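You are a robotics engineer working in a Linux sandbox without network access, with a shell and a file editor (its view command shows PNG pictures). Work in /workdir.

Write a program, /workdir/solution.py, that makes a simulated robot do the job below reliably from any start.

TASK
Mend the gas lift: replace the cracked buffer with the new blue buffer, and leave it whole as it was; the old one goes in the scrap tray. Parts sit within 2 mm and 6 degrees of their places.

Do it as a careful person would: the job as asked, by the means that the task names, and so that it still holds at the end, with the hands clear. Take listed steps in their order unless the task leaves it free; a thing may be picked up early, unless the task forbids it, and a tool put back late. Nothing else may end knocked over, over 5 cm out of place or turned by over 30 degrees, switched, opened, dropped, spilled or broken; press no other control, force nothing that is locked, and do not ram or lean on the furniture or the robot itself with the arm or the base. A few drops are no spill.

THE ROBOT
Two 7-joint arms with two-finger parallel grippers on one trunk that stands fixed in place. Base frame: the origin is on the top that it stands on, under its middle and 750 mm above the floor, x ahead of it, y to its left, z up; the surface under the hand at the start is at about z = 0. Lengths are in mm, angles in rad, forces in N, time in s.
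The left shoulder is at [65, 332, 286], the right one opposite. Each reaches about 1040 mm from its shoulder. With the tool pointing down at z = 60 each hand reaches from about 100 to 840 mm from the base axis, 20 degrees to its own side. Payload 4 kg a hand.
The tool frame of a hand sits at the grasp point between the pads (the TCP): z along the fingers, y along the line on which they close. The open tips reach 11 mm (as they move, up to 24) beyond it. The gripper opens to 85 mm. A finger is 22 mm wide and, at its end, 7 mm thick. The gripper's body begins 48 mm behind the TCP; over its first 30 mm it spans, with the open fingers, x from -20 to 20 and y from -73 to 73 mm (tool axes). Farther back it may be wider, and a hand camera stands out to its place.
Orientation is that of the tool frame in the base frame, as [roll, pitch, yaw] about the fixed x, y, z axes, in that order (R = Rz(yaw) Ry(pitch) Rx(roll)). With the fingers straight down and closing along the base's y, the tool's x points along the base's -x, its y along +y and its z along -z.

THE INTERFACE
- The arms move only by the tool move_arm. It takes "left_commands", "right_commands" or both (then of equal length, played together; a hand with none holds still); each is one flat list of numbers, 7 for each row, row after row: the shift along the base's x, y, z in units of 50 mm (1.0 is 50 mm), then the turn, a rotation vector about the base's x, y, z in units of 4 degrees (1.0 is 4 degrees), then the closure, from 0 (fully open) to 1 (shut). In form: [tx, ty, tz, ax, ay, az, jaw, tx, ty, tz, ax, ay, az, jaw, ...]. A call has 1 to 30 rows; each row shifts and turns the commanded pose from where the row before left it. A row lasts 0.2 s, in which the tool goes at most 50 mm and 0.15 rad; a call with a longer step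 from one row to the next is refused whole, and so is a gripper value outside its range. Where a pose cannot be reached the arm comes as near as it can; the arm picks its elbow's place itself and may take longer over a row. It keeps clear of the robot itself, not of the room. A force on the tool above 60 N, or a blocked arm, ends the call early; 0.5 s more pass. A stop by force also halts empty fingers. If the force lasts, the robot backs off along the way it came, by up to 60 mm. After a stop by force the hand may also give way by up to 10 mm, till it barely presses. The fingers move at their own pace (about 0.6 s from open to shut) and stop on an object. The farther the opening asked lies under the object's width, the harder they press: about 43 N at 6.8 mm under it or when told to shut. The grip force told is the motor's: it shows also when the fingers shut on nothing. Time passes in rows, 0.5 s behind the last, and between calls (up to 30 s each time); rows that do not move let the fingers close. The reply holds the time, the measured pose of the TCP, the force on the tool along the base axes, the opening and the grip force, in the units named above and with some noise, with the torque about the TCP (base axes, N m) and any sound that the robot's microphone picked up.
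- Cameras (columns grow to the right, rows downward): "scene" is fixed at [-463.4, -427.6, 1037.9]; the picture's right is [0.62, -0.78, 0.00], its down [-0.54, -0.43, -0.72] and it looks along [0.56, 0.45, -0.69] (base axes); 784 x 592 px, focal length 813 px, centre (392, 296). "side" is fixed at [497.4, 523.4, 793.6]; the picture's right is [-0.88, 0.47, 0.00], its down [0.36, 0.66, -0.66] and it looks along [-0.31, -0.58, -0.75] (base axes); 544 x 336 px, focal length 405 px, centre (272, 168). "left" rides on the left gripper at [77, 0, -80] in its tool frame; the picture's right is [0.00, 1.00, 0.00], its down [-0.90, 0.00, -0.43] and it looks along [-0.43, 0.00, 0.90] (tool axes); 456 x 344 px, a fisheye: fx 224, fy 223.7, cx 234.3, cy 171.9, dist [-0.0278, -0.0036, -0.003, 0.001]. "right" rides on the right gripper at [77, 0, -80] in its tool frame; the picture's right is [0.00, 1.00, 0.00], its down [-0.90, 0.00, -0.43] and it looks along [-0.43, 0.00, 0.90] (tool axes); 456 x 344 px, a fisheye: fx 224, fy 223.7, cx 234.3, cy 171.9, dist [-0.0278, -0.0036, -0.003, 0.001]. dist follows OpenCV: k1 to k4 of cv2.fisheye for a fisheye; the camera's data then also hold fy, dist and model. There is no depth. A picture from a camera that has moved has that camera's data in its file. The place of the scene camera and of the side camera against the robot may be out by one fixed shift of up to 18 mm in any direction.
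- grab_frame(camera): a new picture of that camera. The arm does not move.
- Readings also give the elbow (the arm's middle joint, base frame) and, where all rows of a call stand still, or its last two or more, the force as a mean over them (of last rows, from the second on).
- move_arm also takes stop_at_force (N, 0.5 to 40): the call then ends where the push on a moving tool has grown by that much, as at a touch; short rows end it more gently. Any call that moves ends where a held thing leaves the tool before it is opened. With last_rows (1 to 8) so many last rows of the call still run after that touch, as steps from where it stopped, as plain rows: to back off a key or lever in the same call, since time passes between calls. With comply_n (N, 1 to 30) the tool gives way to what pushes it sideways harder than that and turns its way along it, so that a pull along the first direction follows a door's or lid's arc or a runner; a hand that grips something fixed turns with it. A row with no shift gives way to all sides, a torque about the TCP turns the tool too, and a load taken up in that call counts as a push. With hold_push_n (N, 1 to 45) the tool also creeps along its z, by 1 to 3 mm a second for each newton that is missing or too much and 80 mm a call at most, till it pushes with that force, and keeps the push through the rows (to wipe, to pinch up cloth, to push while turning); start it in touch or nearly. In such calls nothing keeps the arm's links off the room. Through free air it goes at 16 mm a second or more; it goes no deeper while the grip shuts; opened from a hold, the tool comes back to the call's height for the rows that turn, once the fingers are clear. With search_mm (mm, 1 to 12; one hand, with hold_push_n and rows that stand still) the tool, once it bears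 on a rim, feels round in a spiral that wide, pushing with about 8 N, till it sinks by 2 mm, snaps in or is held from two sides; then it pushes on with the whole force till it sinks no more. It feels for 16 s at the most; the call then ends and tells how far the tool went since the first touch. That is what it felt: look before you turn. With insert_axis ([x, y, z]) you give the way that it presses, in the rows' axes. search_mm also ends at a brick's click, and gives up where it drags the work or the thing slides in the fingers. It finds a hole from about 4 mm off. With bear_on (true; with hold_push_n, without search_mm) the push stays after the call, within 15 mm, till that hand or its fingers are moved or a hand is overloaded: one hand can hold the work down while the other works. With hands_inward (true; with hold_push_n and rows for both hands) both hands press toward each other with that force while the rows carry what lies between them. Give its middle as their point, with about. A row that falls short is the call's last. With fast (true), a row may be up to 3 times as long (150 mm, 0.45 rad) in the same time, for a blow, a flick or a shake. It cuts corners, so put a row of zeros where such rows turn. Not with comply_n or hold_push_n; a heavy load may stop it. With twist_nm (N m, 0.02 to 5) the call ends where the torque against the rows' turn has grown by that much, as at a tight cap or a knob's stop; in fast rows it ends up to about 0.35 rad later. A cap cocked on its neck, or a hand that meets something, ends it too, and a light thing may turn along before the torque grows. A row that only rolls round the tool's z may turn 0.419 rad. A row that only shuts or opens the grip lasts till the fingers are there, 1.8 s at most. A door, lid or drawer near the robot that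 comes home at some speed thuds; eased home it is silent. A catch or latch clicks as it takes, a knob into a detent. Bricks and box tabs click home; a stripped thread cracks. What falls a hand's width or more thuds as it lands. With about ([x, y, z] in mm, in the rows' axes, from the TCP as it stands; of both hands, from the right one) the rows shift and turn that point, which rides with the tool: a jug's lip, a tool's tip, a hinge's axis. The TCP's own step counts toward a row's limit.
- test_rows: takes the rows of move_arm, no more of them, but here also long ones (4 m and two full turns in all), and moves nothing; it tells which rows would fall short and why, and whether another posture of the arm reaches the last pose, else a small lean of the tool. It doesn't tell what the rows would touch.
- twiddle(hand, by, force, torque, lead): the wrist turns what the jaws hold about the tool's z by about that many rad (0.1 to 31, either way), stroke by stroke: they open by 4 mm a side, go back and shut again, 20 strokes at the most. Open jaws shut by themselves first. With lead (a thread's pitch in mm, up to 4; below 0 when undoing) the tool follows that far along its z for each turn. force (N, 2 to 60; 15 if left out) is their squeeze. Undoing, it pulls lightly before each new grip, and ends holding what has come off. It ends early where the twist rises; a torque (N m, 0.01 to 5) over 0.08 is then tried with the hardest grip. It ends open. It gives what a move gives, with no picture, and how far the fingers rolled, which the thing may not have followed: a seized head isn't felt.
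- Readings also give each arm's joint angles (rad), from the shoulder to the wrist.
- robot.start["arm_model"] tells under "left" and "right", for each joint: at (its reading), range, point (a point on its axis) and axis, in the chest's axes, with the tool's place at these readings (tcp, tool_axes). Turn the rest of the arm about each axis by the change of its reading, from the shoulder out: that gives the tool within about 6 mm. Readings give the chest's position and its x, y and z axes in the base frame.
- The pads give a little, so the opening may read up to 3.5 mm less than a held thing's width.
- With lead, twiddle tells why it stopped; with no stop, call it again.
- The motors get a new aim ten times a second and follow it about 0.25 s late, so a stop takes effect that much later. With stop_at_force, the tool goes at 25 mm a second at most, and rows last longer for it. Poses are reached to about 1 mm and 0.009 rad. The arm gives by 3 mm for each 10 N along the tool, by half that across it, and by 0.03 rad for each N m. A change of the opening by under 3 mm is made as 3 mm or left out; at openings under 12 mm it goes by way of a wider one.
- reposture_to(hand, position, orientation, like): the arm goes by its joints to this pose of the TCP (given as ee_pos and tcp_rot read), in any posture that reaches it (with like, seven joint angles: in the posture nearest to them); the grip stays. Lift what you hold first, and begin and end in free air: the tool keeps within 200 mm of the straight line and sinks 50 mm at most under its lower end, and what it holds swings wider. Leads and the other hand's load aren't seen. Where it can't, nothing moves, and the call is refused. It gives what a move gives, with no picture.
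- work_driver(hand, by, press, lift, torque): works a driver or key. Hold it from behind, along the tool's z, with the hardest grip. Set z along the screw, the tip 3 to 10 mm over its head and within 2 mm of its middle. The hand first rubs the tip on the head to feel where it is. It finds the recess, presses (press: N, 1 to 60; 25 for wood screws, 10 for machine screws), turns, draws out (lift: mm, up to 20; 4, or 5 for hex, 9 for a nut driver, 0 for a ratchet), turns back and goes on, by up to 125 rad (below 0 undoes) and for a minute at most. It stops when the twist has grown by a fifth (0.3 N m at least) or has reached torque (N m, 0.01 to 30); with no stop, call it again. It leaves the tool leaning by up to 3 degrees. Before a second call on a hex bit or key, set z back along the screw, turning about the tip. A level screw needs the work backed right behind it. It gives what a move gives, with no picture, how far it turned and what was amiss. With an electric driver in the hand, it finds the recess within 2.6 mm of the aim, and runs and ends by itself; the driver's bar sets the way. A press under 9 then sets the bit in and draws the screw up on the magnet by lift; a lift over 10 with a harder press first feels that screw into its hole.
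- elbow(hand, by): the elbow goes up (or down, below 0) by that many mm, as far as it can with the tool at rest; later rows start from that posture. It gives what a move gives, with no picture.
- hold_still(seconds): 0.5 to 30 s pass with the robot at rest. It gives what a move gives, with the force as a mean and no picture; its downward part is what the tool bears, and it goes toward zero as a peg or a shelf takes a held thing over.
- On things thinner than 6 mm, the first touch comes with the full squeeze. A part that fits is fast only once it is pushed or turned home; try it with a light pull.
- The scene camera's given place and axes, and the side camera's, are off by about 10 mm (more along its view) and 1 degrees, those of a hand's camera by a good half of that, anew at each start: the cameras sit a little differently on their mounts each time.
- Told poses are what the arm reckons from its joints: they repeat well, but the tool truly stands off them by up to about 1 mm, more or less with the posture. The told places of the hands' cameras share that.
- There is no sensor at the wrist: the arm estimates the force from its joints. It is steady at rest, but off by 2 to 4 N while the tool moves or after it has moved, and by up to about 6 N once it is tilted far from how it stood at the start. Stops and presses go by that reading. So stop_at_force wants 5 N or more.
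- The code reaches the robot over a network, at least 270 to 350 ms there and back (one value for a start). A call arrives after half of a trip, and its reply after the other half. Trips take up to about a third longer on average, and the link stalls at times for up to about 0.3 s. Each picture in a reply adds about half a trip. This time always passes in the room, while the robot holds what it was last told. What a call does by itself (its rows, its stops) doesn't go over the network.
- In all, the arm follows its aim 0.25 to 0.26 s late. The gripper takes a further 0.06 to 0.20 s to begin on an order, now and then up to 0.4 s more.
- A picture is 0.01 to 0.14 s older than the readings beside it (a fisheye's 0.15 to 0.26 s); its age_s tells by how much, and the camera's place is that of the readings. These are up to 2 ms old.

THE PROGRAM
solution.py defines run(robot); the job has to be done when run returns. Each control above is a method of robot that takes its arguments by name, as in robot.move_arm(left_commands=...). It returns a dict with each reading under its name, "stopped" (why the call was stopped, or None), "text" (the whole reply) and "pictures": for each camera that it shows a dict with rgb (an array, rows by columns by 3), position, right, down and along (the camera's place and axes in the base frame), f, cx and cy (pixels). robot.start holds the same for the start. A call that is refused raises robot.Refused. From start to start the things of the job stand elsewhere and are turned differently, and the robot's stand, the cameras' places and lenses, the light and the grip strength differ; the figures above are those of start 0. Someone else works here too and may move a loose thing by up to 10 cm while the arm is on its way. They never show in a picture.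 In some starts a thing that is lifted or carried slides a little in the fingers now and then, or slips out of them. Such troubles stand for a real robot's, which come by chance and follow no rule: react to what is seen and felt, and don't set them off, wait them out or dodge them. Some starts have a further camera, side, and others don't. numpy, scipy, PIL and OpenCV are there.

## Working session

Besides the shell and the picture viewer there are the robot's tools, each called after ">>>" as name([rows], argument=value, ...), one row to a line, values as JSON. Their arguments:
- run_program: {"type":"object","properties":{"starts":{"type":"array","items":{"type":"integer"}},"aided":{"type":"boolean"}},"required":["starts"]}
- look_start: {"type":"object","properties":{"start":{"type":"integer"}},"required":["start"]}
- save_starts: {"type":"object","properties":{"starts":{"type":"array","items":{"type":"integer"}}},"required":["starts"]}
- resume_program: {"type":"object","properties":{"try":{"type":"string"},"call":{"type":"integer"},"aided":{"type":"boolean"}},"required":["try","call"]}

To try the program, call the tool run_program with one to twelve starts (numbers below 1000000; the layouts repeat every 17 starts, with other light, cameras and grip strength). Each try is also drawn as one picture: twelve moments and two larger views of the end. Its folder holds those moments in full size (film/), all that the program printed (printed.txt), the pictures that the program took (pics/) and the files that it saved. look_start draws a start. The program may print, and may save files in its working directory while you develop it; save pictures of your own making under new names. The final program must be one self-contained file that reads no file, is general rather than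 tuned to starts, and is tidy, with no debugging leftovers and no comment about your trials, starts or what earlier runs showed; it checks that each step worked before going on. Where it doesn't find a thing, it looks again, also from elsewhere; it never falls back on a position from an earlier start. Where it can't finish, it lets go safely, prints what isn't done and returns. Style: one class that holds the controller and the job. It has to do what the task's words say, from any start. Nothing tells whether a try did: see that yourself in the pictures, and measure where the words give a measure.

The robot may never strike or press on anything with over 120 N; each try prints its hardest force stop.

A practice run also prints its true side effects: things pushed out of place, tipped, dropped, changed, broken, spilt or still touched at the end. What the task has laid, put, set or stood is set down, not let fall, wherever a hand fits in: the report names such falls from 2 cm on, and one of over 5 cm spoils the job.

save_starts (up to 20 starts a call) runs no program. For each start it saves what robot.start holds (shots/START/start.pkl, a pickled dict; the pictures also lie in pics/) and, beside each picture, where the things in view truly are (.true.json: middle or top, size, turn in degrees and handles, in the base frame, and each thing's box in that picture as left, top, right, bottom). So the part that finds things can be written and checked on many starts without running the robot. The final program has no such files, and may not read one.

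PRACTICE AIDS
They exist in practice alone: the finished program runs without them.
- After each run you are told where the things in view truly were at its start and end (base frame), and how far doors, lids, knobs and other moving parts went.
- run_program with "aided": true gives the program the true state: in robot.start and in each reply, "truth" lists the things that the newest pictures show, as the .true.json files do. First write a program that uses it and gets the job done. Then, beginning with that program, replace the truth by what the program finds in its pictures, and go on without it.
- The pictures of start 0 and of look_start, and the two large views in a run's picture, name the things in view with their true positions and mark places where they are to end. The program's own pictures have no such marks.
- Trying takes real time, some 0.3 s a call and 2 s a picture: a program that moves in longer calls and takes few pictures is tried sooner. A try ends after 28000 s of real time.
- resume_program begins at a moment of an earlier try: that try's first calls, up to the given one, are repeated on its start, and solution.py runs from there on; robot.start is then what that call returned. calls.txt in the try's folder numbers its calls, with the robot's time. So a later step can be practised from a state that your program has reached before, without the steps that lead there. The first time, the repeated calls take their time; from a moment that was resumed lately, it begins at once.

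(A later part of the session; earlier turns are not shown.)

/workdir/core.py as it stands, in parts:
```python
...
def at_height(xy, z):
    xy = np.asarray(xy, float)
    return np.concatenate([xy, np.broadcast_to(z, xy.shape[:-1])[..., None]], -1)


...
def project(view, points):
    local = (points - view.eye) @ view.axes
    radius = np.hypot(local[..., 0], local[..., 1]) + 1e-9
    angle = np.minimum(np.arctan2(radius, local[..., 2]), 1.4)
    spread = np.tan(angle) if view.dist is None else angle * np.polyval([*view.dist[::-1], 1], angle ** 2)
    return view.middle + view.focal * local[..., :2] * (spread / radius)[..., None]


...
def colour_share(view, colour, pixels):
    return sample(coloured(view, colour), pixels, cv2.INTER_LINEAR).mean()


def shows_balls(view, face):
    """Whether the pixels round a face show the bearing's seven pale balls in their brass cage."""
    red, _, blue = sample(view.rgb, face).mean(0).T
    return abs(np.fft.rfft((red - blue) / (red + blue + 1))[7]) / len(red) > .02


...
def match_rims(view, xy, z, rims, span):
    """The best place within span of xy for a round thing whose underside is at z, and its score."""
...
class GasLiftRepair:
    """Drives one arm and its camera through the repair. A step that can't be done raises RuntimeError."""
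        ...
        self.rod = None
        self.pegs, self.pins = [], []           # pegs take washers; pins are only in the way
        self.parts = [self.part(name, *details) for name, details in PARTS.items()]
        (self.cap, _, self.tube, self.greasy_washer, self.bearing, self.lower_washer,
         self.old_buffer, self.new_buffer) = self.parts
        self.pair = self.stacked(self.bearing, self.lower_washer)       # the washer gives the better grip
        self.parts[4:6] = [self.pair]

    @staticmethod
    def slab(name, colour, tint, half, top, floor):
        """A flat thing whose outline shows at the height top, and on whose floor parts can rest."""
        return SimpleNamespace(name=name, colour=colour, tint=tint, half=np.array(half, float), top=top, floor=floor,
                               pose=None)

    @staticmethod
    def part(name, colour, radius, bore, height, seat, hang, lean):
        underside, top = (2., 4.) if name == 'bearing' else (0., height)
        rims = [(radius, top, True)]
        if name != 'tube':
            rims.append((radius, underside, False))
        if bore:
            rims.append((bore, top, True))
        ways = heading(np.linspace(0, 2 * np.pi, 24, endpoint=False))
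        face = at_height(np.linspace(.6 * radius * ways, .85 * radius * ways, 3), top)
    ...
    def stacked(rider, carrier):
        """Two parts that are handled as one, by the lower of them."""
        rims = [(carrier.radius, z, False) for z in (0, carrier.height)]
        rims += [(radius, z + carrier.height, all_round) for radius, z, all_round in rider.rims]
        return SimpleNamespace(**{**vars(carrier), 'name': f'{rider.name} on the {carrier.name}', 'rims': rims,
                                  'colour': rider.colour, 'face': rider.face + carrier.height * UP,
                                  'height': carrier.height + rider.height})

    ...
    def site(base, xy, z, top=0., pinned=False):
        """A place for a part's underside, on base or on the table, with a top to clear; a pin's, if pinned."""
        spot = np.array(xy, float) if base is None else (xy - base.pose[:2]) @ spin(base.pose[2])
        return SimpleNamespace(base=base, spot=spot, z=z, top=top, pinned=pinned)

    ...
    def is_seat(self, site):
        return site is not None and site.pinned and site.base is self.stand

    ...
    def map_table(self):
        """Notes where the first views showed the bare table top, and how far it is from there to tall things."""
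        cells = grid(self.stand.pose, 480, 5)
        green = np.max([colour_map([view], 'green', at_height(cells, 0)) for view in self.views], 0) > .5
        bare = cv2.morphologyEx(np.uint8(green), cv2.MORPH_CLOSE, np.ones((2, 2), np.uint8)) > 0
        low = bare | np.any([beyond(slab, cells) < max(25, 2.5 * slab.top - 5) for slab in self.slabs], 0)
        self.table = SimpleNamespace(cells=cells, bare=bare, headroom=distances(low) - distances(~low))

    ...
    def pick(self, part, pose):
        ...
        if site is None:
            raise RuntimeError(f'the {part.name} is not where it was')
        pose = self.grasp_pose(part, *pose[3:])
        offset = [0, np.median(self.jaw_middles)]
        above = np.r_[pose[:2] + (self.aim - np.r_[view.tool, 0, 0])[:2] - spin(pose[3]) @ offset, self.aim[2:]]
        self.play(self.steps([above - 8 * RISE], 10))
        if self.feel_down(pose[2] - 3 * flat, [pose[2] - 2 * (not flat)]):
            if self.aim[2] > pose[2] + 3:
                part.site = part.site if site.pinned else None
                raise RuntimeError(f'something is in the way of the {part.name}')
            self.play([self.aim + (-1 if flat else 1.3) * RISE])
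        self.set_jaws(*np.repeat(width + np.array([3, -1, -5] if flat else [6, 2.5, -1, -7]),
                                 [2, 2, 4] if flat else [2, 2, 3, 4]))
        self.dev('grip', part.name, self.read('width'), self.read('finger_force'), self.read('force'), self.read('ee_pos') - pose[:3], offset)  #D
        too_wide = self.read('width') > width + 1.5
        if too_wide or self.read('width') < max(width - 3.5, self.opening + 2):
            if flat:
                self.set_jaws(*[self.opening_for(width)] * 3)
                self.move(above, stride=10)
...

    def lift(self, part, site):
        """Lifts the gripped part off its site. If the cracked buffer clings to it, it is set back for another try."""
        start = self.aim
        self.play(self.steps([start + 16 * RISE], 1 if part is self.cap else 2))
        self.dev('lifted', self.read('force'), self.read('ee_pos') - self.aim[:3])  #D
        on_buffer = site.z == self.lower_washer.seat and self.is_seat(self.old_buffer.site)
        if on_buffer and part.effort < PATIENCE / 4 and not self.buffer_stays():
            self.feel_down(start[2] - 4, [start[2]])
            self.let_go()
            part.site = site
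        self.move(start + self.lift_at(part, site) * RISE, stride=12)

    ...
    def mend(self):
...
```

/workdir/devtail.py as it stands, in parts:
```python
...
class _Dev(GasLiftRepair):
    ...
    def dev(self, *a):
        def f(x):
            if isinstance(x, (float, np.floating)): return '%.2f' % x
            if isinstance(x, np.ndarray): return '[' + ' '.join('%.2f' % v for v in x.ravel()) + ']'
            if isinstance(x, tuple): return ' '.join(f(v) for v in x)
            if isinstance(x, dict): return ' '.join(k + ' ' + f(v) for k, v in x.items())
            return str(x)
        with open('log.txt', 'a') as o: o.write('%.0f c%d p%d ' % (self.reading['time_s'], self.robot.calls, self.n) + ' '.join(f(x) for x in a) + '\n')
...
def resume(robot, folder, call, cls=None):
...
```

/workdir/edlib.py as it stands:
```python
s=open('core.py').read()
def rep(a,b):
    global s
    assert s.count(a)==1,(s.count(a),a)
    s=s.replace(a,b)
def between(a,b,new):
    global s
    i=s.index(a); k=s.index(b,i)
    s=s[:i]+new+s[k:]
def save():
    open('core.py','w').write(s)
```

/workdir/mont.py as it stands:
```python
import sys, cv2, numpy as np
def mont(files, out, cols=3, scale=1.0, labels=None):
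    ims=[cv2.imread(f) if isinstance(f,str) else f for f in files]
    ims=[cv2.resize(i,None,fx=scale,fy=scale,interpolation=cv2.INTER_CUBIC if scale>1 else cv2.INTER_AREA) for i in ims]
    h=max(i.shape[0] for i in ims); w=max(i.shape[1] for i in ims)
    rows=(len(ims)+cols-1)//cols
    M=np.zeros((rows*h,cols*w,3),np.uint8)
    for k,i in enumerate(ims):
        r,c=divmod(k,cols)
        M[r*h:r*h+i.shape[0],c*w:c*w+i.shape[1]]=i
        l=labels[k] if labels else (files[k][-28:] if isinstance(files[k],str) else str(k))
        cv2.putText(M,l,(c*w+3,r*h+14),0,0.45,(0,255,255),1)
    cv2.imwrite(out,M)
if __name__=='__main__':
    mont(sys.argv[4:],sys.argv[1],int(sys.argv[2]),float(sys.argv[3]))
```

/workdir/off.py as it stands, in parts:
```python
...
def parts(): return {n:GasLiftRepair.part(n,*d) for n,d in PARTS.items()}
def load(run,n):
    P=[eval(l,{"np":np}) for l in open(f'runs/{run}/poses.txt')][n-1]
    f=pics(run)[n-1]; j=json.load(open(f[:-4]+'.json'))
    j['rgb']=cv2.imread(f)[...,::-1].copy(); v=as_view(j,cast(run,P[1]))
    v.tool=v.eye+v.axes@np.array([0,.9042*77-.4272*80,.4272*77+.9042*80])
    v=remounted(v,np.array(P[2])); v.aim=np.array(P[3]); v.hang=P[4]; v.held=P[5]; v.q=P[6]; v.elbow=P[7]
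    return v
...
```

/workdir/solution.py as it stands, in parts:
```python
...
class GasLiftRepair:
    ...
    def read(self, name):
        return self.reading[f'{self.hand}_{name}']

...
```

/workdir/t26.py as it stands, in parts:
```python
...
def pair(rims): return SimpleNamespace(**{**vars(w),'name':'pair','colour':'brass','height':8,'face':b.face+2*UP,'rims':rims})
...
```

View /workdir/v/a.png

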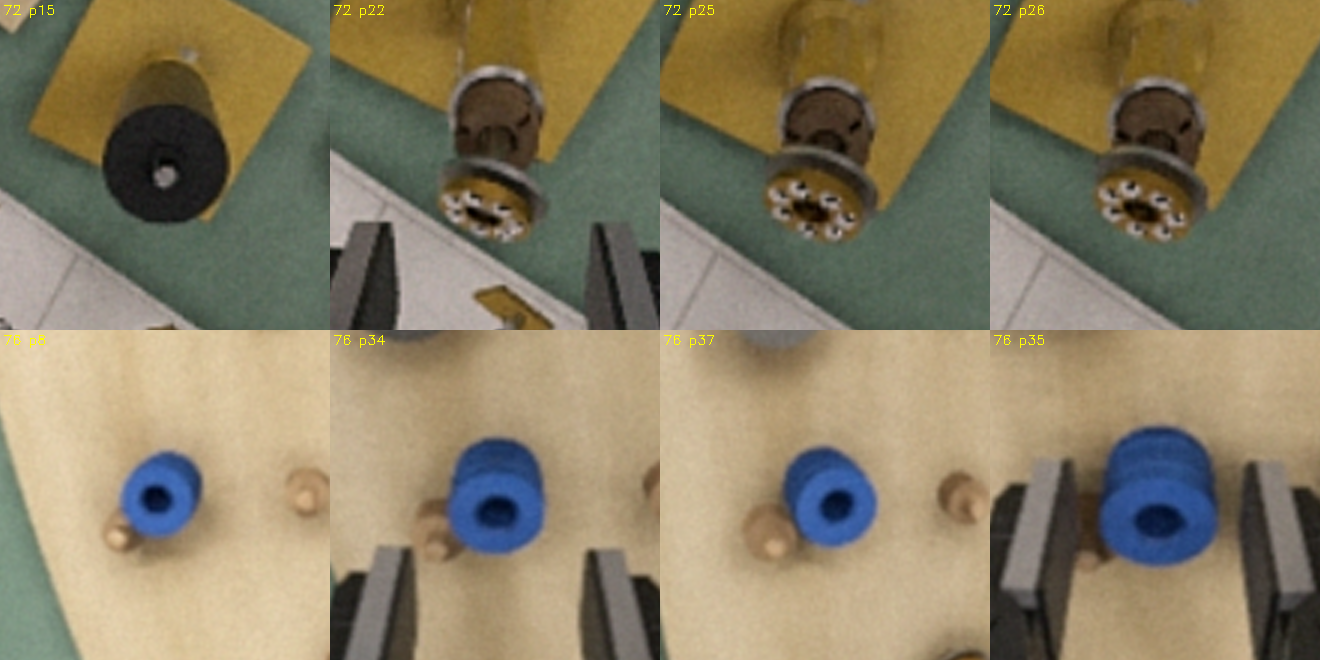

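```bash
cd /workdir && cat > e7.py <<'E'
from edlib import *
rep('''                part.site = part.site if site.pinned else None
                raise RuntimeError(f'something is in the way of the {part.name}')
''','''                self.doubt(part)
                raise RuntimeError(f'something is in the way of the {part.name}')
''')
rep('''            part.site = part.site if site.pinned else None
            raise RuntimeError(f'the {part.name} was not gripped')
''','''            self.doubt(part)
            raise RuntimeError(f'the {part.name} was not gripped')
''')
rep('''    def lift(self, part, site):
''','''    @staticmethod
    def doubt(part):
        """After a failed grasp, has a loose part looked for anew and taken from another side."""
        if not part.site.pinned:
            part.site, part.stray = None, True

    def lift(self, part, site):
''')
save()
E
python3 e7.py && cat > t67.py <<'E'
from off import *
P=parts(); pair=GasLiftRepair.stacked(P['bearing'],P['lower washer'])
for n in (22,25,26):
    v=load('067_start72',n)
    for z in (180,200,203,205,207):
        xy,s=match_rims(v,np.array([389.4,-166.8]),z,pair.rims,7.8); face=project(v,pair.face+at_height(xy,z))
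        print(n,z,xy-[389.4,-166.8],round(s,2),round(colour_share(v,'brass',face),2),shows_balls(v,face))
E
python3 t67.py; grep STEP runs/067_start76/log.txt | awk '{print $2,$5}' | tr '\n' ';' | cut -c1-220; cat > p19.py <<'E'
def run(robot):
    j=resume(robot,*FROM,_P); j.spy(); j.victim=None; j.map_table()
    j.until=lambda: j.is_seat(j.new_buffer.site)
    try: j.mend()
    except RuntimeError as e: print(e)
    j.dev('END')
E
```

```text
22 180 [-1.05 -8.6 ] 0.35 0.58 False
22 200 [4.2 7.2] 0.22 0.57 False
22 203 [3.85 5.3 ] 0.22 0.57 False
22 205 [3.05 4.4 ] 0.22 0.57 False
22 207 [2.7  3.05] 0.21 0.55 False
25 180 [-0.3 -6.1] 0.32 0.55 False
25 200 [3.45 7.55] 0.22 0.63 False
25 203 [3.25 6.45] 0.22 0.61 False
25 205 [3.65 5.9 ] 0.21 0.56 False
25 207 [4.25 4.35] 0.22 0.56 False
26 180 [-0.7 -5.9] 0.33 0.59 False
26 200 [4.2 7.4] 0.22 0.57 False
26 203 [3.85 6.25] 0.22 0.55 False
26 205 [3.65 5.9 ] 0.23 0.52 False
26 207 [3.45 4.95] 0.22 0.52 False
c34 cap;c51 top;c68 tube;c86 tube;c103 upper;c107 bearing;c126 cracked;c143 new;c153 new;c160 new;c168 new;c176 new;c183 new;c191 new;c199 new;c206 new;c214 new;c222 new;c229 new;c237 new;c245 new;c252 new;c260 new;c268 
```

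```bash
cd /workdir && python3 build.py final && wc -l solution.py && awk 'length>120{print FILENAME": "FNR": "length}' solution.py; python3 -m pyflakes solution.py 2>&1 | head; grep -n '#D\|debug\|imwrite\|open(' solution.py | head; cat build.py
```

```text
1460 solution.py
python3.13: No module named pyflakes
989:    def in_the_open(self, xy):
1034:            if clear > 4 and stands_out and self.in_the_open(xy):
1086:            places += [xy for xy in places[0] + np.outer([1, .7, .4], way) if self.in_the_open(xy)][:1]
import sys
src=open('core.py').read()
if sys.argv[1:]==['final']:
    out=''.join(l for l in src.splitlines(True) if not l.rstrip().endswith('#D'))
else:
    out=src+open('devtail.py').read()+(open(sys.argv[1]).read() if sys.argv[1:] else '')
compile(out,'solution.py','exec'); open('solution.py','w').write(out)
```

```bash
cd /workdir && cat > chk.py <<'E'
import ast,re,collections
src=open('solution.py').read(); t=ast.parse(src)
words=collections.Counter(re.findall(r'[A-Za-z_]\w*',src))
for n in ast.walk(t):
    if isinstance(n,(ast.FunctionDef,ast.ClassDef)) and words[n.name]<2: print('unused def',n.name)
    if isinstance(n,(ast.Import,ast.ImportFrom)):
        for a in n.names:
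            k=(a.asname or a.name)
            if words[k]<2: print('unused import',k)
for n in t.body:
    if isinstance(n,ast.Assign):
        for x in ast.walk(n):
            if isinstance(x,ast.Name) and isinstance(x.ctx,ast.Store) and words[x.id]<2: print('unused const',x.id)
for f in ast.walk(t):
    if isinstance(f,ast.FunctionDef):
        st={x.id for x in ast.walk(f) if isinstance(x,ast.Name) and isinstance(x.ctx,ast.Store)}|{a.arg for a in f.args.args}
        ld={x.id for x in ast.walk(f) if isinstance(x,ast.Name) and isinstance(x.ctx,ast.Load)}
        u=st-ld-{'_','self'}
        if u: print(f.name,'unused',u)
at=collections.Counter((x.attr,type(x.ctx).__name__) for x in ast.walk(t) if isinstance(x,ast.Attribute))
for (a,c) in at:
    if c=='Store' and (a,'Load') not in at: print('attr never read',a)
print([n.name for n in t.body if isinstance(n,(ast.ClassDef,ast.FunctionDef))])
E
python3 chk.py; sed -n 1,520p solution.py
```

```text
unused def __init__
['heading', 'spin', 'at_height', 'grid', 'beyond', 'distances', 'tool_axes', 'colour_cast', 'as_view', 'remounted', 'project', 'clear_line', 'sample', 'coloured', 'tinted', 'colour_share', 'shows_balls', 'colour_map', 'find_square', 'traced', 'silhouette', 'slab_outline', 'round_outline', 'find_edges', 'fit_outlines', 'rim_scores', 'match_rims', 'edge_field', 'find_circles', 'find_blobs', 'peaks', 'unit', 'tipped', 'depth', 'outline', 'patch_scores', 'ring_scores', 'fit_shape', 'openness', 'GasLiftRepair', 'run']
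"""Mend a gas lift: strip it, swap its cracked buffer for the blue one and build it up again.

One arm does the job. A pose is (x, y, z, yaw, lean): fingers down, turned about the vertical and
leaning about the line on which they close. Lengths are in mm, angles in rad, forces in N.
"""
import re
from contextlib import suppress
from itertools import chain, repeat
from types import SimpleNamespace

import cv2
import numpy as np
from scipy.optimize import least_squares
from scipy.spatial.transform import Rotation

UP = np.array([0., 0., 1.])
RISE = np.array([0., 0., 1., 0., 0.])

FULL_OPENING = 85.
FINGER = 24.                    # fingertips beyond the tool point
UPPER_ARM, FOREARM = 421., 314.
WRIST = 309.5                   # wrist behind the tool point
REACH = 258., 718.              # easy range of the distance from shoulder to wrist
BERTH = 170.                    # kept between the hand and its own shoulder, seen from above
GIVE = .55                      # by which the arm yields to a steady push, per newton
HAND = np.array([               # spheres round the hand, in the tool frame: x, y, z, radius
    [82, 0, -88, 36], [0, 45, -55, 32], [0, -45, -55, 32], [0, 0, -110, 50], [50, 25, -148, 36], [50, -25, -148, 36],
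    [0, 0, -170, 50], [0, 0, -240, 52], [0, 0, -310, 65]], float)
CAMERA = np.array([77., 0., -80.])
FINGER_ROW = 195                # the fingers show below this row of a hand camera's picture

ROD_TOP = 209.
PLATE_TOP = 14.
BOARD_TOP = 9.
PEG_SEAT, PEG_TOP = 18., 25.
TRAY_FLOOR, TRAY_RIM = 4., 30.
HOVER = 28.                     # gap under a part, or under the fingertips, when looking
CRUISE = 260., 355.             # range of heights for crossing the table
FLAT_LEAN = .15                 # upright fingers ride over a washer that lies flat; their corners pinch it
PATIENCE = 40                   # steps spent on one part before giving up; a mishap counts as four

# From the top down: colour, radius, bore radius, height, seat on the rod, tool point above the underside,
# greatest lean of the tool.
PARTS = {
    'cap': ('red', 10., 0., 14., 199., 26.5, .45),
    'top washer': ('steel', 13., 5., 2., 196., 20.5, .15),
    'tube': ('black', 25., 0., 127., 65., 127., .3),
    'upper washer': ('steel', 13., 5., 2., 188., 20.3, .15),
    'bearing': ('brass', 11., 5., 6., 182., 25.5, .15),
    'lower washer': ('steel', 13., 5., 2., 180., 19.5, .15),
    'cracked buffer': ('brown', 11., 4.5, 18., 162., 28., .45),
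    'new buffer': ('blue', 11., 4.5, 18., 162., 28., .45),
}

METALS = 'steel', 'brass'
TABLE_TOP = 117, 137, 120       # its red, green and blue in white light

# Ranges of hue, saturation and value.
COLOURS = {
    'yellow': ((35, 58), (.47, 1), (.3, 1)),
    'wood': ((28, 58), (.17, .47), (.45, 1)),
    'green': ((80, 170), (.08, .5), (.25, 1)),
    'red': ((-15, 19), (.33, 1), (.18, 1)),
    'blue': ((200, 240), (.42, 1), (.2, 1)),
    'brown': ((16, 36), (.3, .7), (.1, .6)),
    'brass': ((15, 60), (.15, 1), (.25, 1)),
    'steel': ((-60, 300), (0, .17), (.22, 1)),
    'black': ((-60, 300), (0, .5), (0, .33)),
}


def heading(angle):
    return np.stack([np.cos(angle), np.sin(angle)], -1)


def spin(angle):
    return np.array([[np.cos(angle), -np.sin(angle)], [np.sin(angle), np.cos(angle)]])


def at_height(xy, z):
    xy = np.asarray(xy, float)
    return np.concatenate([xy, np.broadcast_to(z, xy.shape[:-1])[..., None]], -1)


def grid(centre, span, step):
    steps = np.arange(-span, span + step / 2, step)
    return np.asarray(centre, float)[:2] + np.stack(np.meshgrid(steps, steps, indexing='ij'), -1)


def beyond(slab, xy):
    """How far points lie outside the outline of the stand's plate, the board or the tray."""
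    return (abs((xy - slab.pose[:2]) @ spin(slab.pose[2])) - slab.half).max(-1)


def distances(free):
    """For each cell of a 5 mm grid, the distance to the nearest one that isn't free."""
    return 5 * cv2.distanceTransform(np.pad(np.uint8(free), 1), cv2.DIST_L2, 5)[1:-1, 1:-1]


def tool_axes(pose):
    return Rotation.from_euler('ZY', pose[3:5]).as_matrix() * [-1, 1, -1]


def colour_cast(picture):
    """A camera's gains for red, green and blue, judged by the green table top."""
    rgb = np.float32(picture['rgb'])
    hue, saturation, value = cv2.split(cv2.cvtColor(rgb / 255, cv2.COLOR_RGB2HSV))
    gains = np.median(rgb[(hue > 70) & (hue < 190) & (saturation > .07) & (value > .25)], 0) / TABLE_TOP
    return np.float32(gains / gains.mean())


def as_view(picture, cast):
    return SimpleNamespace(
        rgb=np.float32(picture['rgb']) / cast, eye=np.array(picture['position'], float),
        axes=np.array([picture[axis] for axis in ('right', 'down', 'along')], float).T,
        focal=np.array([picture['f'], picture.get('fy', picture['f'])]),
        middle=np.array([picture['cx'], picture['cy']]),
        dist=picture['dist'] if picture.get('model') == 'fisheye' else None)


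def remounted(view, mount):
    """The view with its camera shifted and turned in its own axes."""
    return SimpleNamespace(**{**vars(view), 'eye': view.eye + view.axes @ mount[:3],
                              'axes': view.axes @ Rotation.from_rotvec(mount[3:6]).as_matrix()})


def project(view, points):
    local = (points - view.eye) @ view.axes
    radius = np.hypot(local[..., 0], local[..., 1]) + 1e-9
    angle = np.minimum(np.arctan2(radius, local[..., 2]), 1.4)
    spread = np.tan(angle) if view.dist is None else angle * np.polyval([*view.dist[::-1], 1], angle ** 2)
    return view.middle + view.focal * local[..., :2] * (spread / radius)[..., None]


def clear_line(eye, point, obstacles):
    """By how much a line of sight passes the nearest of some upright cylinders."""
    way, offsets = (eye - point)[:2], obstacles[:, :2] - point[:2]
    under_top = (obstacles[:, 3] - point[2]) / (eye[2] - point[2])
    along = np.minimum(offsets @ way / (way @ way + 1e-9), under_top).clip(0, 1)
    return (np.linalg.norm(along[:, None] * way - offsets, axis=1) - obstacles[:, 2]).min()


def sample(image, pixels, how=cv2.INTER_CUBIC):
    pixels = pixels.astype(np.float32)
    return cv2.remap(image, pixels[..., 0], pixels[..., 1], how)


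def coloured(view, colour):
    smooth = cv2.GaussianBlur(np.minimum(view.rgb / 255, 1), (0, 0), .7)
    hsv = cv2.cvtColor(smooth, cv2.COLOR_RGB2HSV)
    hsv[..., 0] = (hsv[..., 0] + 60) % 360 - 60
    low, high = np.array(COLOURS[colour]).T
    return ((hsv >= low) & (hsv <= high)).all(-1).astype(np.float32)


def tinted(view, weights):
    return cv2.GaussianBlur(view.rgb @ np.float32(weights), (0, 0), .6)


def colour_share(view, colour, pixels):
    return sample(coloured(view, colour), pixels, cv2.INTER_LINEAR).mean()


def shows_balls(view, face):
    """Whether the pixels round a face show the bearing's seven pale balls in their brass cage."""
    red, _, blue = sample(view.rgb, face).mean(0).T
    return abs(np.fft.rfft((red - blue) / (red + blue + 1))[7]) / len(red) > .02


def colour_map(views, colour, points):
    """For each point, the share of the views that see it in this colour."""
    votes = seen = 0
    for view in views:
        pixels = project(view, points)
        votes = votes + sample(coloured(view, colour), pixels, cv2.INTER_LINEAR)
        seen = seen + sample(np.float32(view.rgb.max(-1) > 45), pixels, cv2.INTER_LINEAR)
    return np.float32(votes / np.maximum(seen, 1))


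def find_square(views, thing):
    """Rough (x, y, turn) of a flat square of one colour anywhere on the table, and a score up to 1."""
    cells = grid((350, 0), 760, 4)
    shares = colour_map(views, thing.colour, at_height(cells, thing.top))
    best = -1, None
    for turn in np.radians(np.arange(0, 90, 5)):
        outside = abs(grid((0, 0), 180, 4) @ spin(turn)).max(-1) - thing.half.mean()
        inside, around = outside < -4, (outside > 6) & (outside < 26)
        kernel = np.float32(inside / inside.sum() - around / around.sum())
        scores = cv2.filter2D(shares, -1, kernel, borderType=cv2.BORDER_CONSTANT)
        if scores.max() > best[0]:
            best = scores.max(), np.r_[cells.reshape(-1, 2)[scores.argmax()], turn]
    return best[1], best[0]


def traced(view, points, outward):
    """Pixels of points on level rims, and the rims' outward normals in the picture."""
    pixels, ahead = project(view, np.array([points, points + .1 * np.cross(UP, outward)]))
    normals = (ahead - pixels)[..., ::-1] * [-1, 1]
    return pixels, normals / np.linalg.norm(normals, axis=-1, keepdims=True)


def silhouette(view, rim, outward, bottom, top):
    facing = ((view.eye[:2] - rim) * outward).sum(1) > .01
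    return traced(view, at_height(rim, np.where(facing, bottom, top)), at_height(outward, 0))


def slab_outline(view, pose, half, top):
    sides = np.repeat(heading(np.arange(4) * np.pi / 2), 24, 0)
    along = np.tile(np.linspace(-.92, .92, 24), 4)[:, None] * sides @ spin(np.pi / 2)
    turn = spin(pose[2]).T
    return silhouette(view, pose[:2] + (sides + along) * half @ turn, sides @ turn, 0, top)


def round_outline(view, xy, radius, bottom, top):
    outward = heading(np.linspace(0, 2 * np.pi, 60, endpoint=False))
    return silhouette(view, xy + radius * outward, outward, bottom, top)


def find_edges(field, pixels, normals, reach):
    """Where the field falls most steeply along each normal, whether clearly so, and whether in view."""
    steps = np.arange(-reach - 1, reach + 1.01, .25)
    profile = sample(field, pixels[:, None] + steps[:, None] * normals[:, None])
    fall = profile[:, :-8] - profile[:, 8:]
    strength = fall.max(1)
    near_peak = abs(np.arange(fall.shape[1]) - fall.argmax(1)[:, None]) <= 6
    weight = np.maximum(fall - .6 * strength[:, None], 0) * near_peak
    offset = weight @ steps[4:-4] / (weight.sum(1) + 1e-9)
    half = np.array(field.shape[::-1]) / 2
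    in_view = (abs(pixels - half) < half - 5).all(1) & (np.linalg.norm(pixels - half, axis=1) < .92 * half[0])
    clear = strength > max(12, .4 * np.percentile(strength, 80))
    return pixels + offset[:, None] * normals, clear & in_view, in_view


def fit_outlines(fields, outlines, guess, spread, reaches):
    """Parameters that lay outlines(parameters) on the fields' edges, and the share of points that fit."""
    guess, spread = np.array(guess, float), np.array(spread, float)
    step = np.zeros(len(guess))
    for reach in reaches:
        lines = outlines(guess + step * spread)
        found = [find_edges(field, *line, reach) for field, line in zip(fields, lines)]
        targets, clear, in_view = (np.concatenate(column) for column in zip(*found))
        normals = np.concatenate([line[1] for line in lines])

        def misses(trial):
            pixels = np.concatenate([line[0] for line in outlines(guess + trial * spread)])
            return np.r_[((pixels - targets) * normals).sum(1)[clear], .3 * trial]

        result = least_squares(misses, step, loss='cauchy', f_scale=max(.4, reach / 8), max_nfev=12)
        step = result.x
    fitting = (abs(result.fun[:clear.sum()]) < 1).sum()
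    return guess + step * spread, fitting / max(in_view.sum(), len(in_view) / 2)


def rim_scores(view, centres, rims):
    """How well edges in the picture follow level circles (radius, height, all round?) about each centre."""
    image = cv2.GaussianBlur(view.rgb, (0, 0), .5)
    middle = centres.mean(0)
    points, outward = [], []
    for radius, height, all_round in rims:
        ways = at_height(heading(np.linspace(0, 2 * np.pi, 48 if radius > 6 else 24, endpoint=False)), 0)
        ways = ways[all_round | (ways @ (view.eye - middle) > radius)]
        points.append(radius * ways + height * UP)
        outward.append(ways)
    points = np.concatenate(points)
    normals = traced(view, middle + points, np.concatenate(outward))[1]
    pixels = project(view, centres[:, None] + points)
    across, along = (np.linalg.norm(sample(image, pixels + way) - sample(image, pixels - way), axis=-1)
                     for way in (.7 * normals, .7 * normals[:, ::-1] * [-1, 1]))
    return ((across - along) / (across + along + 20)).mean(1)


def match_rims(view, xy, z, rims, span):
    """The best place within span of xy for a round thing whose underside is at z, and its score."""
    for reach, step in ((span, .75), (.8, .2)):
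        centres = at_height(grid(xy, reach, step).reshape(-1, 2), z)
        scores = rim_scores(view, centres, rims)
        xy = centres[scores.argmax(), :2]
    return xy, scores.max()


def edge_field(image, noise):
    """The crests of an image's edges, as complex numbers up to 1 at twice the angle of their normals."""
    slope = np.gradient(image, axis=0) + 1j * np.gradient(image, axis=1)
    return (slope ** 2).sum(-1) / (cv2.dilate((abs(slope) ** 2).sum(-1), np.ones((3, 3))) + noise)


def find_circles(view, radius, z):
    """The dozen likeliest places in a view for a level circle at this height."""
    cells = grid(view.eye, 360, 1.5)
    edges = edge_field(sample(view.rgb, project(view, at_height(cells, z))), 60)
    offsets = grid((0, 0), 30, 1.5) @ [1, 1j]
    ring = np.exp(-((abs(offsets) - radius) / 1.3) ** 2 + 2j * np.angle(offsets))
    scores = cv2.filter2D(edges.real, -1, ring.real) + cv2.filter2D(edges.imag, -1, ring.imag)
    return peaks(cells, scores, 0)


def find_blobs(view, part):
    """The dozen likeliest places in a view for a patch of a part's colour and size."""
    cells, size = grid(view.eye, 360, 2), np.sqrt(part.radius * part.height / 2)
    pixels = project(view, at_height(cells, 5 + size))
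    plan = sample(coloured(view, part.colour), pixels, cv2.INTER_LINEAR) * (pixels[..., 1] < FINGER_ROW)
    return peaks(cells, cv2.GaussianBlur(plan, (0, 0), .25 * size) - cv2.GaussianBlur(plan, (0, 0), .9 * size), .2)


def peaks(cells, scores, least):
    highest = (scores == cv2.dilate(scores, np.ones((13, 13)))) & (scores > least)
    return cells[highest][np.argsort(-scores[highest])[:12]]


def unit(vectors):
    return vectors / (np.linalg.norm(vectors, axis=-1, keepdims=True) + 1e-9)


def tipped(tip, toward):
    """The axis of a thing that is tipped from upright toward a heading."""
    return at_height(np.sin(tip)[..., None] * heading(toward), np.cos(tip))


def depth(part, axis):
    """How far the lowest point of a part lies under its middle."""
    return part.height / 2 * abs(axis[..., 2]) + part.radius * np.linalg.norm(axis[..., :2], axis=-1)


def outline(view, radius, height, middles, axes):
    """For each pose of a cylinder, points round its outline in a view, and the directions out of it."""
    around = np.r_[np.linspace(.1, 3.04, 9), np.linspace(3.24, 6.18, 9), [0] * 7, [np.pi] * 7][:, None]
    along = np.r_[[1] * 9, [-1] * 9, np.tile(np.linspace(-.8, .8, 7), 2)][:, None]
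    middles, axes = middles[:, None], axes[:, None]
    rays = unit(middles - view.eye)
    side = unit(np.cross(rays, axes))
    ahead, across = np.cross(side, rays), np.cross(side, axes)
    flatness = (ahead * across).sum(-1, keepdims=True)
    rims = radius * (np.cos(around) * side + np.sin(around) * np.sign(flatness) * across)
    outward = unit(np.cos(around) * (abs(flatness) + .01) * side + np.sin(around) * ahead)
    return middles + rims + height / 2 * along * axes, outward


def patch_scores(view, part, middles, axes, margin):
    """For each pose of a part, by how much more of its colour shows just inside its outline than just outside."""
    mask = cv2.GaussianBlur(coloured(view, part.colour), (0, 0), .8)
    points, outward = outline(view, part.radius, part.height, middles, axes)
    inside, outside = (sample(mask, project(view, points + way * margin * outward), cv2.INTER_LINEAR)
                       for way in (-1.3, .7))
    return (inside - outside).mean(1)


def ring_scores(view, part, middles, axes, margin):
    """For each pose of a shiny ring, how well edges follow its outline and the mouth of its bore.

    The red cap's edges don't count, and one straight edge that runs along a ring seen edge-on counts for less.
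    """
    edges = edge_field(view.rgb, 600) * (1 - cv2.dilate(coloured(view, 'red'), np.ones((3, 3))))
    edges = cv2.GaussianBlur(np.dstack([edges.real, edges.imag]), (0, 0), .4 * margin)
    mouths = middles + part.height / 2 * axes * np.sign(((view.eye - middles) * axes).sum(1, keepdims=True))
    lines = outline(view, part.radius, part.height, middles, axes), outline(view, part.bore, 0, mouths, axes)
    points, outward = (np.concatenate([outer[:, :18], inner[:, :18:2]], 1) for outer, inner in zip(*lines))
    pixels, beside = project(view, np.array([points, points + .1 * outward]))
    expected = heading(2 * np.angle((beside - pixels) @ [1j, 1]))
    expected -= .6 * expected.mean(1, keepdims=True)
    return (sample(edges, pixels, cv2.INTER_LINEAR) * expected).sum(-1).mean(1)


def fit_shape(views, part, xy, ground, tips):
    """The score, middle and axis of a part that rests on ground(xy) near xy, within a range of tips."""
    random = np.random.default_rng(0)
    size = max(part.radius, part.height / 3)
    judge, span = (ring_scores, 22) if part.colour in METALS else (patch_scores, size)
    poses = np.r_[xy, np.mean(tips), 0] + random.uniform(-1, 1, (6000, 4)) * [span, span, np.ptp(tips) / 2, np.pi]
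    for scale in np.geomspace(1, .06, 9):
        poses[:, 2] = poses[:, 2].clip(*tips)
        axes = tipped(poses[:, 2], poses[:, 3])
        lowest = part.radius * axes[:, 2:] * unit(axes[:, :2]) - part.height / 2 * axes[:, :2] * (poses[:, 2:3] < 1.55)
        middles = at_height(poses[:, :2], ground(poses[:, :2] + lowest) + depth(part, axes))
        scores = np.mean([judge(view, part, middles, axes, part.radius * max(.3 * scale, .1)) for view in views], 0)
        best = np.argsort(-scores)[:60]
        poses = np.repeat(poses[best], 25, 0) + random.normal(0, scale, (1500, 4)) * [.2 * size, .2 * size, .3, .4]
    return scores[best[0]], middles[best[0]], axes[best[0]]


def openness(view, part, middle, axis):
    """Above 1 if the end that an axis points to is the open one. The cap's has a dark hole, the tube's a white bush."""
    side = unit(np.cross(axis, middle - view.eye))
    ways = heading(np.linspace(0, 2 * np.pi, 24)) @ [side, np.cross(axis, side)]
    radii = np.linspace(1, part.radius - 3.5, 10)[:, None, None]
    shades = sample(view.rgb.max(-1), project(view, middle + part.height / 2 * axis + radii * ways))
    if part.name == 'tube':
        return np.median(shades[-3:]) / (1.1 * max(TABLE_TOP))
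    darkest, usual = np.percentile(shades, (8, 60))
    return (usual + 10) / (1.3 * (darkest + 10))


class GasLiftRepair:
    """Drives one arm and its camera through the repair. A step that can't be done raises RuntimeError."""

    def __init__(self, robot):
        self.robot = robot
        self.reading = robot.start
        self.heard = []

        self.hand = self.shoulder = self.other_shoulder = self.untwisted = self.work_yaw = None
        self.aim = self.axes = None             # the commanded pose and its tool axes
        self.home = self.posture = None         # a pose over the stand, and the joint angles there
        self.opening = FULL_OPENING
        self.held = None
        self.hang = FINGER                      # how far under the tool point the held part ends
        self.grip = None                        # its middle and axis in the tool frame, and its width
        self.random = np.random.default_rng(0)

        self.tool_in_camera = None
        self.mount = np.zeros(6)
        self.casts = {name: colour_cast(robot.start['pictures'][name]) for name in ('left', 'right', 'scene')}
        self.jaw_middles = [0.]
        self.views = []
        self.table = None

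        self.stand = self.slab('stand', 'yellow', (1, 0, -1), (70, 70), 12., PLATE_TOP)
        self.board = self.slab('peg board', 'wood', (1, -.7, -.3), (97.5, 97.5), BOARD_TOP, BOARD_TOP)
        self.tray = self.slab('scrap tray', 'red', (1, -1, 0), (55, 55), 20., TRAY_FLOOR)
        self.slabs = self.stand, self.board, self.tray
        self.rod = None
        self.pegs, self.pins = [], []           # pegs take washers; pins are only in the way
        self.parts = [self.part(name, *details) for name, details in PARTS.items()]
        (self.cap, _, self.tube, self.greasy_washer, self.bearing, self.lower_washer,
         self.old_buffer, self.new_buffer) = self.parts
        self.pair = self.stacked(self.bearing, self.lower_washer)       # the washer gives the better grip
        self.parts[4:6] = [self.pair]

    @staticmethod
    def slab(name, colour, tint, half, top, floor):
        """A flat thing whose outline shows at the height top, and on whose floor parts can rest."""
        return SimpleNamespace(name=name, colour=colour, tint=tint, half=np.array(half, float), top=top, floor=floor,
                               pose=None)

    @staticmethod
    def part(name, colour, radius, bore, height, seat, hang, lean):
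        underside, top = (2., 4.) if name == 'bearing' else (0., height)
        rims = [(radius, top, True)]
        if name != 'tube':
            rims.append((radius, underside, False))
        if bore:
            rims.append((bore, top, True))
        ways = heading(np.linspace(0, 2 * np.pi, 24, endpoint=False))
        face = at_height(np.linspace(.6 * radius * ways, .85 * radius * ways, 3), top)
        return SimpleNamespace(name=name, colour=colour, radius=radius, bore=bore, height=height, seat=seat,
                               hang=hang, lean=lean, rims=rims, face=face, site=None, axis=UP, leads=[], stray=False,
                               trim=0., effort=0)

    @staticmethod
    def stacked(rider, carrier):
        """Two parts that are handled as one, by the lower of them."""
        rims = [(carrier.radius, z, False) for z in (0, carrier.height)]
        rims += [(radius, z + carrier.height, all_round) for radius, z, all_round in rider.rims]
        return SimpleNamespace(**{**vars(carrier), 'name': f'{rider.name} on the {carrier.name}', 'rims': rims,
                                  'colour': rider.colour, 'face': rider.face + carrier.height * UP,
                                  'height': carrier.height + rider.height})

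    @staticmethod
    def site(base, xy, z, top=0., pinned=False):
        """A place for a part's underside, on base or on the table, with a top to clear; a pin's, if pinned."""
        spot = np.array(xy, float) if base is None else (xy - base.pose[:2]) @ spin(base.pose[2])
        return SimpleNamespace(base=base, spot=spot, z=z, top=top, pinned=pinned)

    @staticmethod
    def where(site):
        return site.spot if site.base is None else site.base.pose[:2] + spin(site.base.pose[2]) @ site.spot

    def seat(self, part):
        return self.site(self.stand, self.where(self.rod), part.seat, ROD_TOP, True)

    def is_seat(self, site):
        return site is not None and site.pinned and site.base is self.stand

    def is_flat(self, part, site):
        return part.height < 3 and site.z < PEG_SEAT and not self.is_tipped(part)

    @staticmethod
    def is_tipped(part):
        return part.axis[2] < 1

    # The arm

    def read(self, name):
        return self.reading[f'{self.hand}_{name}']

    def use_arm(self, hand):
        self.hand = hand
        start = self.robot.start
        self.axes = self.measured_axes()
        self.aim = np.r_[self.read('ee_pos'), np.arctan2(-self.axes[0, 1], self.axes[1, 1]), 0.]
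        self.shoulder = self.shoulder_of(hand)
        self.other_shoulder = self.shoulder_of('left' if hand == 'right' else 'right')
        away = self.aim[:2] - self.shoulder[:2]
        twist = np.sign(start['arm_model'][hand]['axis'][6][2]) * self.read('joint angles')[6]
        turned = self.aim[3] - np.arctan2(away[1], away[0]) - twist
        self.untwisted = np.pi + 2 * np.pi * np.round((turned - np.pi) / (2 * np.pi))
        view = as_view(start['pictures'][hand], self.casts[hand])
        self.tool_in_camera = (start[f'{hand}_ee_pos'] - view.eye) @ view.axes

    def shoulder_of(self, hand):
        start = self.robot.start
        point = np.array(start['arm_model'][hand]['point'])
        return start['chest position'] + np.r_[point[0, :2], point[1, 2]] @ np.array(start['chest axes'])

    def rows(self, poses):
        rows, before, axes = [], self.aim, self.axes
        for pose in poses:
            turn = Rotation.from_matrix(tool_axes(pose) @ axes.T).as_rotvec()
            rows.append([*(pose - before)[:3] / 50, *np.degrees(turn) / 4, 1 - self.opening / FULL_OPENING])
            before, axes = pose, tool_axes(pose)
        return rows

    def command(self, rows):
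        return {f'{self.hand}_commands': [float(value) for row in rows for value in row]}

    def reachable(self, poses):
        lengths = [np.linalg.norm(self.wrist(pose)) for pose in (self.aim, *self.steps(poses, 35))]
        if min(lengths) < min(REACH[0] - 13, lengths[0] - 1):
            return False
        text = self.robot.test_rows(**self.command(self.rows(poses)))['text']
        return 'fall short' not in text
```

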